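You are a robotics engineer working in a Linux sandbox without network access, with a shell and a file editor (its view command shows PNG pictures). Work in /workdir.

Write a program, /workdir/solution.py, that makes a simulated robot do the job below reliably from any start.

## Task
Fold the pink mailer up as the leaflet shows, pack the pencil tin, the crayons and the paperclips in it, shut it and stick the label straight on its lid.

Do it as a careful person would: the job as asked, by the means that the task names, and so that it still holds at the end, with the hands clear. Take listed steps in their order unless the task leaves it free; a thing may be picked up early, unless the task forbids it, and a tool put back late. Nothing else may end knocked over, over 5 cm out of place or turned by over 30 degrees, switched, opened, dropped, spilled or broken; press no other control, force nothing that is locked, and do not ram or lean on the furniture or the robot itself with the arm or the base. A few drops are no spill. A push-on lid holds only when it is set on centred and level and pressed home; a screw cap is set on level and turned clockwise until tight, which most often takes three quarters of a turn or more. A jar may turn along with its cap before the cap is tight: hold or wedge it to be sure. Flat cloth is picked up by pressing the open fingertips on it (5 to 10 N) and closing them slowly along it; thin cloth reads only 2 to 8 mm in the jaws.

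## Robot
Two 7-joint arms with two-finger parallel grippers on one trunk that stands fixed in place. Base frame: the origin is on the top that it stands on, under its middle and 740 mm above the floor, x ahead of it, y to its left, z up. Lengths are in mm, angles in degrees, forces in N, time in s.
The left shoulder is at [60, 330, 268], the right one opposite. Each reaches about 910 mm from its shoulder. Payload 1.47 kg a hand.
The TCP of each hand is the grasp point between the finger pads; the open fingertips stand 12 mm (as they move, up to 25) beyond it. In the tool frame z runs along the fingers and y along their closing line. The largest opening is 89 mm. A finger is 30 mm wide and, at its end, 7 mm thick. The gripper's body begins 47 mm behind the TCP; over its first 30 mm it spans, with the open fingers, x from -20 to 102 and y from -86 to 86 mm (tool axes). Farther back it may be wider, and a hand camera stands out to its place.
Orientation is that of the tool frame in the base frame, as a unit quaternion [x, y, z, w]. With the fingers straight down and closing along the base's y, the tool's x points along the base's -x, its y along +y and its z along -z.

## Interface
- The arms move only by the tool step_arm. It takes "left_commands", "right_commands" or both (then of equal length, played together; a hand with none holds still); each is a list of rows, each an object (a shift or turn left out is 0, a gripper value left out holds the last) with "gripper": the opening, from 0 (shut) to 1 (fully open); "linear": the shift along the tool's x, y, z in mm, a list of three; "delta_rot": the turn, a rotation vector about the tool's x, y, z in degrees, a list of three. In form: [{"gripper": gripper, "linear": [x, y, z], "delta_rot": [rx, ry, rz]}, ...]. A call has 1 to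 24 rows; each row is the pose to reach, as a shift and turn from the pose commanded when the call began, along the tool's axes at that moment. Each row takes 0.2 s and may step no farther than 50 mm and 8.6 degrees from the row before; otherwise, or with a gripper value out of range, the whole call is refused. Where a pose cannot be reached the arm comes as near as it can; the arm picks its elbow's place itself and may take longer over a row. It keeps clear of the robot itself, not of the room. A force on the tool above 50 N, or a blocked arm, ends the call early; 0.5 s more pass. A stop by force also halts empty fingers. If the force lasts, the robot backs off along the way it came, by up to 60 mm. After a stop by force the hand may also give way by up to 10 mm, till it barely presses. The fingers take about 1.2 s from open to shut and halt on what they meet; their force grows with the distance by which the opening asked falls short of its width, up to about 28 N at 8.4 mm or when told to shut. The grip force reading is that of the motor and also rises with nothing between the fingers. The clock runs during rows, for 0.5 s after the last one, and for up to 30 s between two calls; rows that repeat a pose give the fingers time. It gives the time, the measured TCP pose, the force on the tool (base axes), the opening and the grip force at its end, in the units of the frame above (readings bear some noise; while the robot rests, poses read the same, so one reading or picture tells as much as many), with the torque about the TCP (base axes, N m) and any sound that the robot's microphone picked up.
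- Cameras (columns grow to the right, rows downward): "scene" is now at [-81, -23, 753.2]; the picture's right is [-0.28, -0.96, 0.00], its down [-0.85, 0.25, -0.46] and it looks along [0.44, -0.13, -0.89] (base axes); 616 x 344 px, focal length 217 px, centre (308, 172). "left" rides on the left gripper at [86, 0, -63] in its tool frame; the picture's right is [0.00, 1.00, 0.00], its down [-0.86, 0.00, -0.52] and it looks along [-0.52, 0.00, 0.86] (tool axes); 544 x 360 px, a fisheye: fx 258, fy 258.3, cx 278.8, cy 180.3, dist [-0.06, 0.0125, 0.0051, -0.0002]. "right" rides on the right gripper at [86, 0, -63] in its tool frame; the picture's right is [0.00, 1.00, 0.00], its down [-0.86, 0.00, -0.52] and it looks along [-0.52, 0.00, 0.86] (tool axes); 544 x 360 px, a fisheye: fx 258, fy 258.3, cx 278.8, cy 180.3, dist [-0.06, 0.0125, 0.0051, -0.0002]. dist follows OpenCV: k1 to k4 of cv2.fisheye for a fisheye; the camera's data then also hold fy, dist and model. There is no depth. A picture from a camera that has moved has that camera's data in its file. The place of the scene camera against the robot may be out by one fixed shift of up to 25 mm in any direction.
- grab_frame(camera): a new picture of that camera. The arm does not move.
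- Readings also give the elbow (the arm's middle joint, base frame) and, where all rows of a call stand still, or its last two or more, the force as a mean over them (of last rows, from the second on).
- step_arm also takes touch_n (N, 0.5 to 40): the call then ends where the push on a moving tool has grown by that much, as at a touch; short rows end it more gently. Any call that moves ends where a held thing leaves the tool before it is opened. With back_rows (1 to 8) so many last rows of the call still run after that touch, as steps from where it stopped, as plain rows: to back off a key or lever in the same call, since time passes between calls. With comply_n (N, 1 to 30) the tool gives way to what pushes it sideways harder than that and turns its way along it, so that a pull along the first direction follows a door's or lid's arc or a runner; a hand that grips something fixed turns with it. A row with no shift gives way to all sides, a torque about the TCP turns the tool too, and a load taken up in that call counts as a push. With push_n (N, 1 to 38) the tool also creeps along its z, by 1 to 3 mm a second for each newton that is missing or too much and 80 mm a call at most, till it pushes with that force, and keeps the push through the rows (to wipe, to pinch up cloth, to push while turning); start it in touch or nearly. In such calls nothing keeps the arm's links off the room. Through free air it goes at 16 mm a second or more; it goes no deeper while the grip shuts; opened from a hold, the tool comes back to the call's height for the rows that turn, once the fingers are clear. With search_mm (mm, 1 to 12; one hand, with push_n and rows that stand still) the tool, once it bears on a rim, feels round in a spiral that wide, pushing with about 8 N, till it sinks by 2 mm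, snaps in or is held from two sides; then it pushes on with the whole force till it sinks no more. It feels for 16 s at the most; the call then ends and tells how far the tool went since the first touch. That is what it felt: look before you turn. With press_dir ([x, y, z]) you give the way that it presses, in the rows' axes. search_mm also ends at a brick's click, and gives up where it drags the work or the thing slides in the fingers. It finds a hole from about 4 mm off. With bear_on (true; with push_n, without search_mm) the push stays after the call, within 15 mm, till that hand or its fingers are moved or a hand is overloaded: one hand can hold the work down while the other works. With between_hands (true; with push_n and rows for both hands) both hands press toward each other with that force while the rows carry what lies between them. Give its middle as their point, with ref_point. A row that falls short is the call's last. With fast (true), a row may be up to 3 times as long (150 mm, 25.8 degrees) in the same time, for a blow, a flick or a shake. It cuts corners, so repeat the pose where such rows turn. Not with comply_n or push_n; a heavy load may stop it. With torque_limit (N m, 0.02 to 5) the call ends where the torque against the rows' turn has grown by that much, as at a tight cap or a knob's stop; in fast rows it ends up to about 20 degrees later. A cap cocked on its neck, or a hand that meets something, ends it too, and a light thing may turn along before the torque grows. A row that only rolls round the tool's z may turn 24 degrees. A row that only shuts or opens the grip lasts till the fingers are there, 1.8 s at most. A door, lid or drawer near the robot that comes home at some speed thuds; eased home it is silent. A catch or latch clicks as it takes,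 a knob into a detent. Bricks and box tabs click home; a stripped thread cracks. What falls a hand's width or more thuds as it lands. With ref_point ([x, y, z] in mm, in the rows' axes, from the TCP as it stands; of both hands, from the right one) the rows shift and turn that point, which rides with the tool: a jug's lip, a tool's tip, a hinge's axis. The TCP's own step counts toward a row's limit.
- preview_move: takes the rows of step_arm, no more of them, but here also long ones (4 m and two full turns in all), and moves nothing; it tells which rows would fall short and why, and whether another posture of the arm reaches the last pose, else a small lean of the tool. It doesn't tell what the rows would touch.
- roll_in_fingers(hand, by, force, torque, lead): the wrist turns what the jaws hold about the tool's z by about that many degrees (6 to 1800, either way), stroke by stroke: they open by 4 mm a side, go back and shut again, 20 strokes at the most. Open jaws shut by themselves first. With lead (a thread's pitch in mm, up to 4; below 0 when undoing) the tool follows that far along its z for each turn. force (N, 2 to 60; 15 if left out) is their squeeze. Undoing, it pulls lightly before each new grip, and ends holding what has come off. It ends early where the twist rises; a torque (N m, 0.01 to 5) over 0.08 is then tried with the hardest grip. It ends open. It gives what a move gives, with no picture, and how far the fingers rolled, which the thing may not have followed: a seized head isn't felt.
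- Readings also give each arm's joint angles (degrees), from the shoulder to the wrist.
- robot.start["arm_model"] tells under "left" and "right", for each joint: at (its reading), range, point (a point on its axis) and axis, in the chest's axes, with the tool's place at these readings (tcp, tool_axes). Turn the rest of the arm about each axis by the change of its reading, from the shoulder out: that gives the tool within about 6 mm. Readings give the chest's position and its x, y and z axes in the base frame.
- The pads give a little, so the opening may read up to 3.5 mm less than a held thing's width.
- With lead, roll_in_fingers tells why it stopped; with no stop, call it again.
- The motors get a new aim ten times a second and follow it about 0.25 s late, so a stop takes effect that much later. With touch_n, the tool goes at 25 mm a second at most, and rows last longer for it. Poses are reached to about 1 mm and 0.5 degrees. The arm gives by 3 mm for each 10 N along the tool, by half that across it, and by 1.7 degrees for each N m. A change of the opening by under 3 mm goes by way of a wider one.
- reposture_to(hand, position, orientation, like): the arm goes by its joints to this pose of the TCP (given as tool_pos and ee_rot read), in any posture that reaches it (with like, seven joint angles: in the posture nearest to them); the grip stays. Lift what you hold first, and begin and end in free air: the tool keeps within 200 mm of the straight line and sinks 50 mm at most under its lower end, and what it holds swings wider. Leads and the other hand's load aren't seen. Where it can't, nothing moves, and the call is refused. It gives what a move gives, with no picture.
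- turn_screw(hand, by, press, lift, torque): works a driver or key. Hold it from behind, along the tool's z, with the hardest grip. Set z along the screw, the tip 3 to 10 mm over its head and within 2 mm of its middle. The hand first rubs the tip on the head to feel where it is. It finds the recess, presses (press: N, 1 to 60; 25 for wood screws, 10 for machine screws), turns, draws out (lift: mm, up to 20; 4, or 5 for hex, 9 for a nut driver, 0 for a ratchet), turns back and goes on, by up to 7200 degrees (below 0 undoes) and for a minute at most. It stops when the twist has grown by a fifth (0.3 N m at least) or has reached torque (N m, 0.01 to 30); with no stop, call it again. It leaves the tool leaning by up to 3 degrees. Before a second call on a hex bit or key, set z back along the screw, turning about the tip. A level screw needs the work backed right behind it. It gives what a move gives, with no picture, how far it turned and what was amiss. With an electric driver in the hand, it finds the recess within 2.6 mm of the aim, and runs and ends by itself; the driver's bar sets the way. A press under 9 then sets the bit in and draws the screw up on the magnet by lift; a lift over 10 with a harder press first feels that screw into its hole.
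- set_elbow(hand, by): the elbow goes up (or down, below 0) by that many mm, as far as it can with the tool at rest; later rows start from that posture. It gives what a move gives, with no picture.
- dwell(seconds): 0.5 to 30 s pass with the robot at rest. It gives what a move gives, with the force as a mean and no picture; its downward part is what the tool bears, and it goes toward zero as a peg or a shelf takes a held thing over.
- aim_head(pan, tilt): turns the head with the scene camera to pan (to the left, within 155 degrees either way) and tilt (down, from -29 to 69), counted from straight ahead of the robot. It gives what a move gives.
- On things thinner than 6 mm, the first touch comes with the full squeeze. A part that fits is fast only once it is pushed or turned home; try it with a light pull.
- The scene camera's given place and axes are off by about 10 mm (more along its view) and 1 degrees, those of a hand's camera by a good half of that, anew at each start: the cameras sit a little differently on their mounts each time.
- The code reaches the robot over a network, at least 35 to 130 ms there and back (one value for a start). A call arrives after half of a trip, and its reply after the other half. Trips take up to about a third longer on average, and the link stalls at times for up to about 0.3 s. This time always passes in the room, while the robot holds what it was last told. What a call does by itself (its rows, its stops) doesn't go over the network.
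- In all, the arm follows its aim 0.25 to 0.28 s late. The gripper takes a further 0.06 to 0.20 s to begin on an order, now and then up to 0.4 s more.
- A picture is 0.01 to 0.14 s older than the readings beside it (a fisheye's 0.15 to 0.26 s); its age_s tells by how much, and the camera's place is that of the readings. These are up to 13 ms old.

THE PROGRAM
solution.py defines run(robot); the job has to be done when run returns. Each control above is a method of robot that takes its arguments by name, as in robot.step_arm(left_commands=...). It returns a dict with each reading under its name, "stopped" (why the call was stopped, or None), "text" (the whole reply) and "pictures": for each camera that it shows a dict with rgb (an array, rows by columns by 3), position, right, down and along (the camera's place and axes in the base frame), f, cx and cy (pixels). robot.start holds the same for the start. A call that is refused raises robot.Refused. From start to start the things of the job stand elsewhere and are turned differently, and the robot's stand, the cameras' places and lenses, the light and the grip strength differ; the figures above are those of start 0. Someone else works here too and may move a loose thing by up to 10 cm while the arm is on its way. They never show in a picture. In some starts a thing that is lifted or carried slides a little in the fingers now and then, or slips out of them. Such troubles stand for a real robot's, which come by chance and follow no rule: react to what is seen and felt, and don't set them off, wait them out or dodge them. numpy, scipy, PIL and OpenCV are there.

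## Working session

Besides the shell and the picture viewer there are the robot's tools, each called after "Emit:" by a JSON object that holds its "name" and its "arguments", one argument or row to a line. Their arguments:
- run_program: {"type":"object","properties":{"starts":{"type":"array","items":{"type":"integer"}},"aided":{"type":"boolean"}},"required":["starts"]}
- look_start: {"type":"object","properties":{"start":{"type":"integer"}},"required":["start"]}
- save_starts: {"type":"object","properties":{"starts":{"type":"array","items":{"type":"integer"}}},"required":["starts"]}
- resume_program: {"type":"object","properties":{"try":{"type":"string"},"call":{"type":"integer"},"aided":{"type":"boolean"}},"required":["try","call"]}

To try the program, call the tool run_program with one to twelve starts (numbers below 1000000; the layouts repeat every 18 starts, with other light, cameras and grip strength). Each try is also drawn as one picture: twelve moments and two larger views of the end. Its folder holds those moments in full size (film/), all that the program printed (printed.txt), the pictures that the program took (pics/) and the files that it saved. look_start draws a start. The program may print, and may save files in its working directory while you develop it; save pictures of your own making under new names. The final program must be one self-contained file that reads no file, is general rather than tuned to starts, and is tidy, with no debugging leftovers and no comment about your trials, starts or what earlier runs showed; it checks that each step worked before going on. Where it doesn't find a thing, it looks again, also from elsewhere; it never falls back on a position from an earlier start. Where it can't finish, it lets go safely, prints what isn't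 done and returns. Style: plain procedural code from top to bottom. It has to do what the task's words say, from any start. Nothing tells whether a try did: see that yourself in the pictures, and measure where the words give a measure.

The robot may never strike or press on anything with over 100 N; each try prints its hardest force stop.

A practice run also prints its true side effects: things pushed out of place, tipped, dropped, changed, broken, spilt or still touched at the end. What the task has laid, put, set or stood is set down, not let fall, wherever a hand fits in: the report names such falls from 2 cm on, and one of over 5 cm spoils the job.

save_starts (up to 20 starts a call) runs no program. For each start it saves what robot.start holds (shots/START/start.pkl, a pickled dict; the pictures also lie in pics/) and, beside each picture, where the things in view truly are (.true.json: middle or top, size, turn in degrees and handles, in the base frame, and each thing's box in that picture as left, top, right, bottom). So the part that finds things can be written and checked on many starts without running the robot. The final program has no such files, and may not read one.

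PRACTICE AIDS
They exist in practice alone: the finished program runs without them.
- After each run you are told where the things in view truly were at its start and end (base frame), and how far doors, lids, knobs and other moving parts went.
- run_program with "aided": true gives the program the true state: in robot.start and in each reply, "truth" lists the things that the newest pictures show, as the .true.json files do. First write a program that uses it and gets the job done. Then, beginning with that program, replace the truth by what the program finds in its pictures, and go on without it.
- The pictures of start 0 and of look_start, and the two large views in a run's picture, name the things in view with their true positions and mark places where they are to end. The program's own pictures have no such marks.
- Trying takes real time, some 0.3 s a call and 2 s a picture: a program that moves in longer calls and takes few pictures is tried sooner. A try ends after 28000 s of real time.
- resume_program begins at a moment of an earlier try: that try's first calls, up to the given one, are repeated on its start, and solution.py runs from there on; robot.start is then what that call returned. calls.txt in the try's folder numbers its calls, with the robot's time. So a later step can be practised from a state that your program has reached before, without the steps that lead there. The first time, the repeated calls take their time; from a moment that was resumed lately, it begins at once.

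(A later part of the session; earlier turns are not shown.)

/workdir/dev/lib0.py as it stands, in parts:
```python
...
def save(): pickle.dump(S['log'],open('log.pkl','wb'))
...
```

View /workdir/pics/a.png

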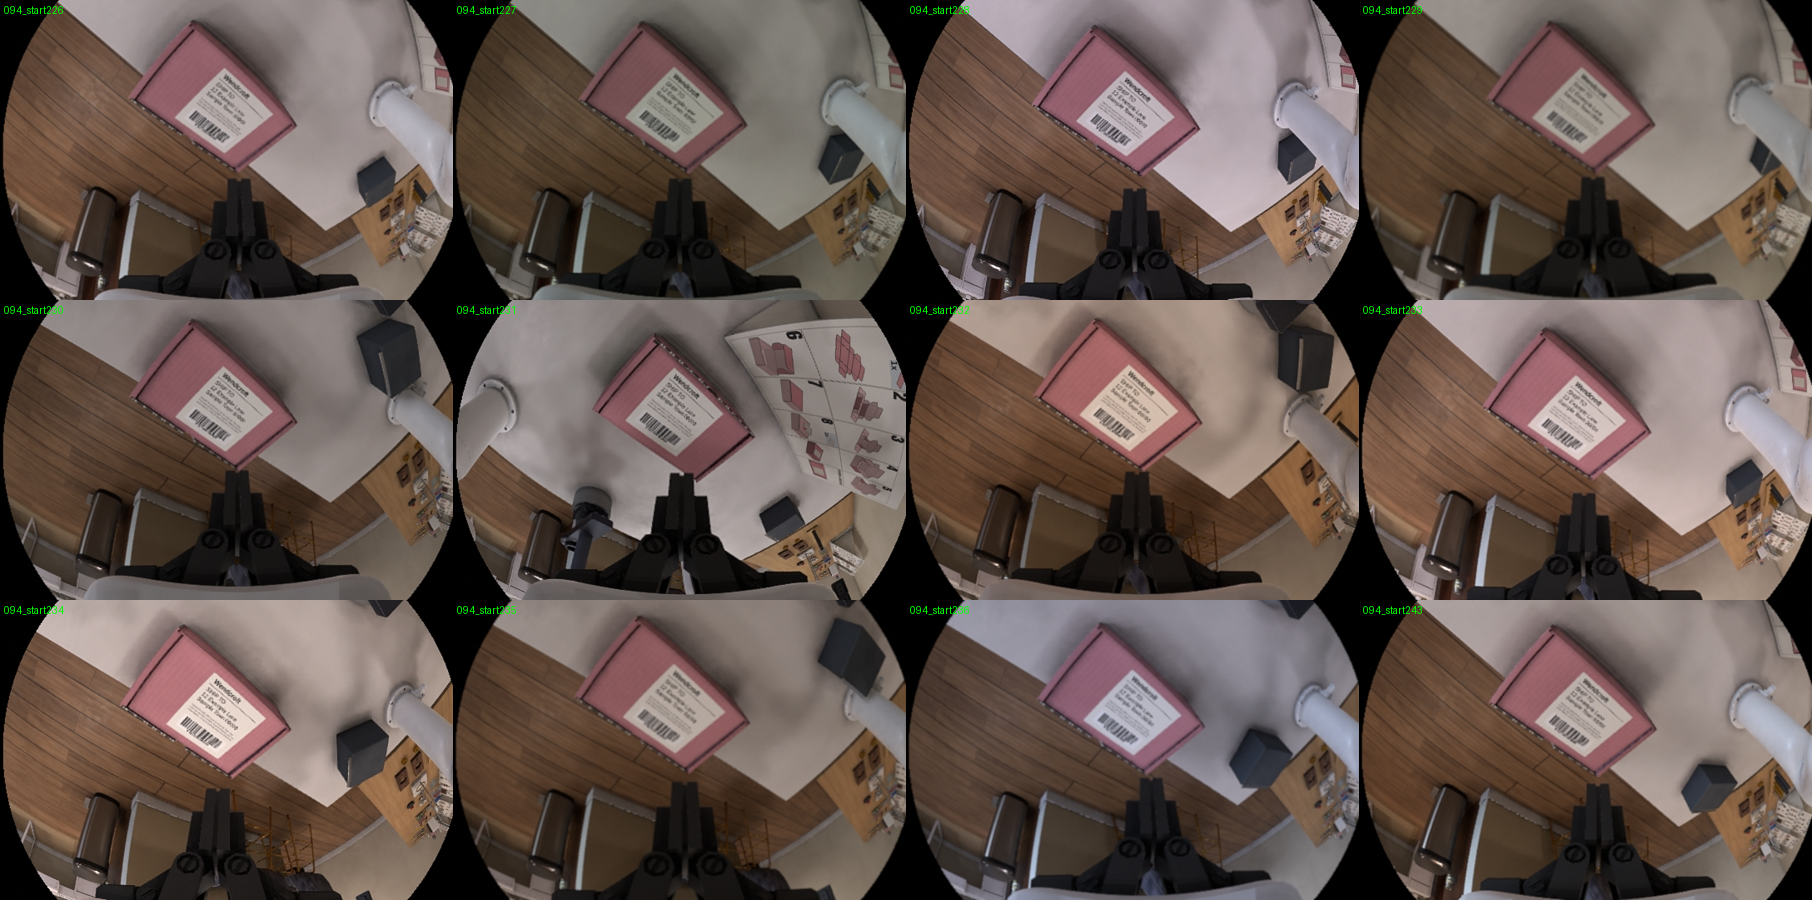

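View /workdir/runs/094_start232/film.png

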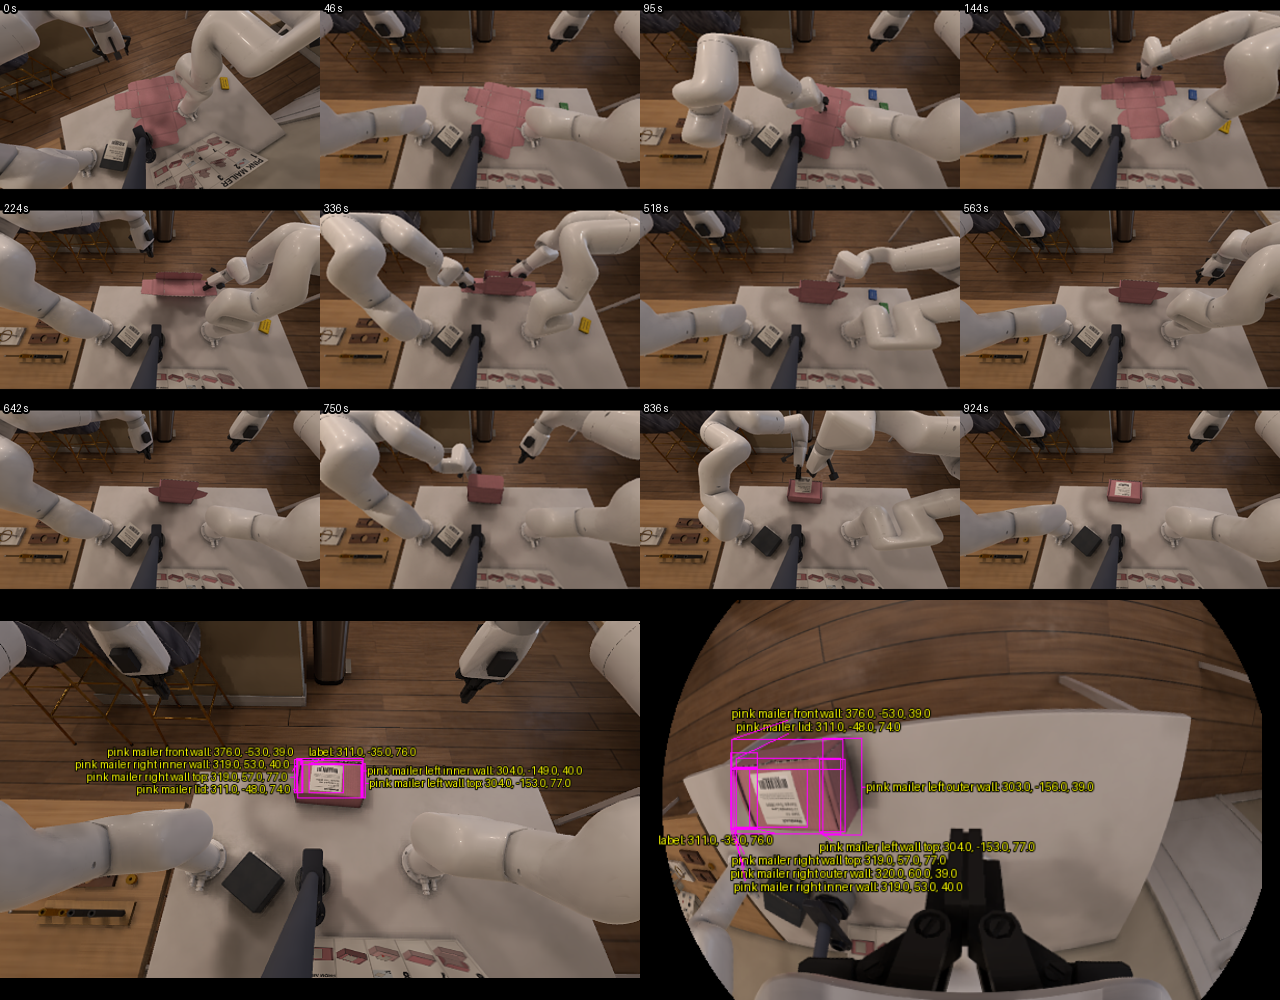

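```bash
cd /workdir && cat > dev/mont2.py <<'E'
import sys,glob,json,numpy as np,cv2
from PIL import Image, ImageDraw
run=sys.argv[1]; ds=sorted(glob.glob(f'runs/{run}_*')); ims=[]
for d in ds:
    ps=sorted(p for p in glob.glob(d+'/pics/*.png') if 'scene' not in p)
    best=None
    for p in ps[len(ps)//2:]:
        h=cv2.cvtColor(np.array(Image.open(p).convert('RGB')),cv2.COLOR_RGB2HSV)[:280,100:450]; H,S,V=[h[...,k].astype(int) for k in range(3)]
        c=[((H>lo)&(H<hi)&(S>s)&(V>25)).sum() for lo,hi,s in((17,35,170),(50,90,90),(100,125,90))]
        if min(c)>120: best=p
    im=Image.open(best).convert('RGB').resize((453,300)); ImageDraw.Draw(im).text((4,4),best[5:],fill=(0,255,0)); ims.append(im)
o=Image.new('RGB',(453*4,300*-(-len(ims)//4)))
for k,i in enumerate(ims): o.paste(i,(k%4*453,k//4*300))
o.save('pics/b.png')
E
python dev/mont2.py 094; cat runs/094_*/printed.txt | sort | uniq -c; cmp solution.py runs/094_start226/solution.py && echo same; grep -nE "open\(|pickle|truth|import |start[0-9]|run [0-9]" solution.py
```

```text
     12 The mailer is folded, packed, shut and labelled.
same
7:from itertools import product
8:from types import SimpleNamespace
10:import cv2
11:import numpy as np
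12:from scipy.ndimage import label as label_patches, map_coordinates
13:from scipy.optimize import least_squares
14:from scipy.spatial import ConvexHull
15:from scipy.spatial.distance import cdist
16:from scipy.spatial.transform import Rotation
```

View /workdir/pics/b.png

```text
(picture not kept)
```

```bash
cd /workdir && sed -n 1,40p solution.py && tail -130 solution.py
```

```text
"""Fold the pink mailer, pack it, shut it and label it.

Lengths are in mm, angles in degrees, forces in N. Poses are 4 x 4 matrices.
The mailer's own frame has its origin on the table under the middle of its floor,
u along its length, v toward its lid and z up.
"""
from itertools import product
from types import SimpleNamespace

import cv2
import numpy as np
from scipy.ndimage import label as label_patches, map_coordinates
from scipy.optimize import least_squares
from scipy.spatial import ConvexHull
from scipy.spatial.distance import cdist
from scipy.spatial.transform import Rotation

HANDS = ('left', 'right')
OTHER = {'left': 'right', 'right': 'left'}
OPEN = 89.0
U, V, UP = np.eye(3)

st = SimpleNamespace()


class Failed(Exception):
    """A step did not work, and the job cannot go on."""


# ---------------------------------------------------------------- geometry

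def sin(degrees):
    return np.sin(np.radians(degrees))


def cos(degrees):
    return np.cos(np.radians(degrees))


def unit(vector):

    return hand, *max(((corner, pitch, camera) for corner in (1, -1) for pitch in (24, 16, 32) for camera in (1, -1)), key=score)


def peel_label():
    """Pinch a corner of the label and roll it up sideways till the label comes off the feeder."""
    for _ in range(5):
        planned = st.places['label']
        hand, corner, pitch, camera = plan_peeling()
        outward = unit((planned[:3, 3] - st.model[hand]['point'][0]) + 100 * (U - planned[:3, 1]))
        travel(hand, [tips_at(planned[:3, 3] + 110 * outward + 200 * UP, leaning(outward, 25, outward))])
        find('label', look(hand))
        if has_moved(planned, st.places['label']):
            continue
        top = st.places['label'] @ pose(75 * UP)
        way = [on_label(top @ pose(by), corner, pitch, camera, 34) for by in ((0, -60, 40), -45 * V, 0 * V)]
        travel(hand, way)
        move(hand, way[1:], step=15, rest=2)
        grip(hand, 0)
        for roll in (5, 10, 20, 30, 45):
            rolled = on_label(top @ turn_about((corner * 16.7, 0, 0), -V * roll * corner), corner, pitch, camera)
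            move(hand, [rolled], rest=4)
            move(hand, [above(rolled, 3)], rest=4)
            if np.linalg.norm(force(hand)) < 1.5:
                move(hand, [above(rolled, 15)], step=4)
                move(hand, [above(rolled, 50), above(on_label(top, corner, 35, camera), 120)])
                return hand, corner, camera
        grip(hand, 10)
        move(hand, [on_label(top, corner, pitch, camera, 10, 50)], step=4)
    raise Failed('the label did not come off its feeder')


def see_label(side, height, droop):
    """Look for the label at a height over its place; give its u, v and yaw from there, or None."""
    def model(numbers):
        frame = st.mailer @ label_place() @ flat_pose(*numbers[:3], height) @ turn_about(-17 * V, -U * numbers[3])
        return {'white': [carry(frame, slab(-50, 50, -50, 50))]}

    hand, beyond = hand_on(side), label_place()[:3, 1]
    for camera in (side * U + beyond, side * U):
        travel(hand, on_mailer(tips_at(carry(label_place(), (0, 30, 260)) + side * 40 * U, leaning(side * U, 10, camera))))
        views = look(hand, 'scene')
        fits = [fit_outline(views, model, (0, v, 0, droop), (15, 15, 10, 1 + droop / 5), reaches)
                for v in (7, -5, 19) for reaches in ((24, 14, 8, 4, 3), (8, 4, 3))]
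        numbers, share = max(fits, key=lambda fit: fit[1])
        if share > 0.35:
            return numbers[:3]
    return None


def lay_label():
    """Bring the label over the lid, see how it hangs and lay it down; the other hand holds it there while the first lets go.

    Gives the end of the mailer at which that other hand works.
    """
    place = label_place()
    for _ in range(3):
        for hand in HANDS:
            park(hand)
        hand, corner, camera = peel_label()
        side = -1 if hand == hand_on(1) else 1
        path = [laying(corner, camera, droop) for droop in (90, 60, 43, 33, 23, 16, 9, 3, 0)] + [laying(corner, camera, 0, 10, 45)]
        travel(hand, [above(path[0], 50), path[-2]], load=90)
        move(hand, path[:1], step=5)
        hanging = see_label(side, 143, 50)
        if hanging is not None:
            due = np.array([-1, 11, 3.5 * corner])
            slid = flat_pose(*(hanging - np.clip(hanging - due, -3, 3))) @ np.linalg.inv(flat_pose(*due))
            path = moved_to(st.mailer @ place @ np.linalg.inv(place @ slid), path)
            move(hand, path[:-1], step=5, rest=3)
            hold_down(OTHER[hand], carry(place, (0, 10, 76)), leaning(side * U + 0.3 * place[:3, 1], 40, side * U), 10)
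            grip(hand, 10)
            move(hand, path[-1:], step=2)
            shift(hand, 50 * UP)
            park(hand)
            return side
    raise Failed('the label did not stay in the fingers')


def stick_label():
    side = lay_label()
    hand = hand_on(side)
    for u, v in ((0, 1), (1, 1), (1, 0), (-1, 0), (-1, 1), (-1, -1), (0, -1), (1, -1)):
        down = pushing(carry(label_place(), (33 * u, 1.5 + 33 * v, 76)), UP, tool_axes(-UP, side * U))
        let_up(hand, 28)
        move(hand, [above(down, 24), above(down, 12), above(down, 6)], step=15)
        bear_down(hand, 7)
    let_up(hand)
    see_mailer(side)
    stuck = see_label(side, 77, 0)
    if stuck is None or any(abs(stuck) > (35, 15, 8)):
        raise Failed('the label does not lie straight on the lid')


# ---------------------------------------------------------------- the job

def start_up(robot):
    st.robot, st.reading, st.model = robot, robot.start, robot.start['arm_model']
    st.chest = np.array(robot.start['chest position'])
    st.aim = {hand: tool_pose(hand) for hand in HANDS}
    st.opening = {hand: width(hand) for hand in HANDS}
    st.casts, st.mounts = {}, {camera: np.zeros(6) for camera in ('scene', *HANDS)}
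    st.mailer, st.folds, st.locked = pose(), {}, set()
    st.places, st.blocks, st.tried = {}, {}, []
    st.bearing, st.clicks = {}, 0


def let_go():
    """Set down what a hand still carries, and take both hands off the work."""
    for hand in HANDS:
        if holds_goods(hand):
            shift(hand, -tip_height(hand) * UP, touch_n=5)
        grip(hand, min(width(hand) + 14, OPEN))
        let_up(hand)


def run(robot):
    start_up(robot)
    steps = [(look_over_table, 'finding the things'), (fold_mailer, 'folding the mailer'), (pack_goods, 'packing it'),
             (shut_mailer, 'shutting it'), (stick_label, 'sticking the label on')]
    for index, (step, _) in enumerate(steps):
        try:
            step()
        except (Failed, robot.Refused) as trouble:
            print(f'Stopped: {trouble}. Not done: {", ".join(words for _, words in steps[index:])}.')
            let_go()
            return
    for hand in HANDS:
        park(hand)
    print('The mailer is folded, packed, shut and labelled.')
```

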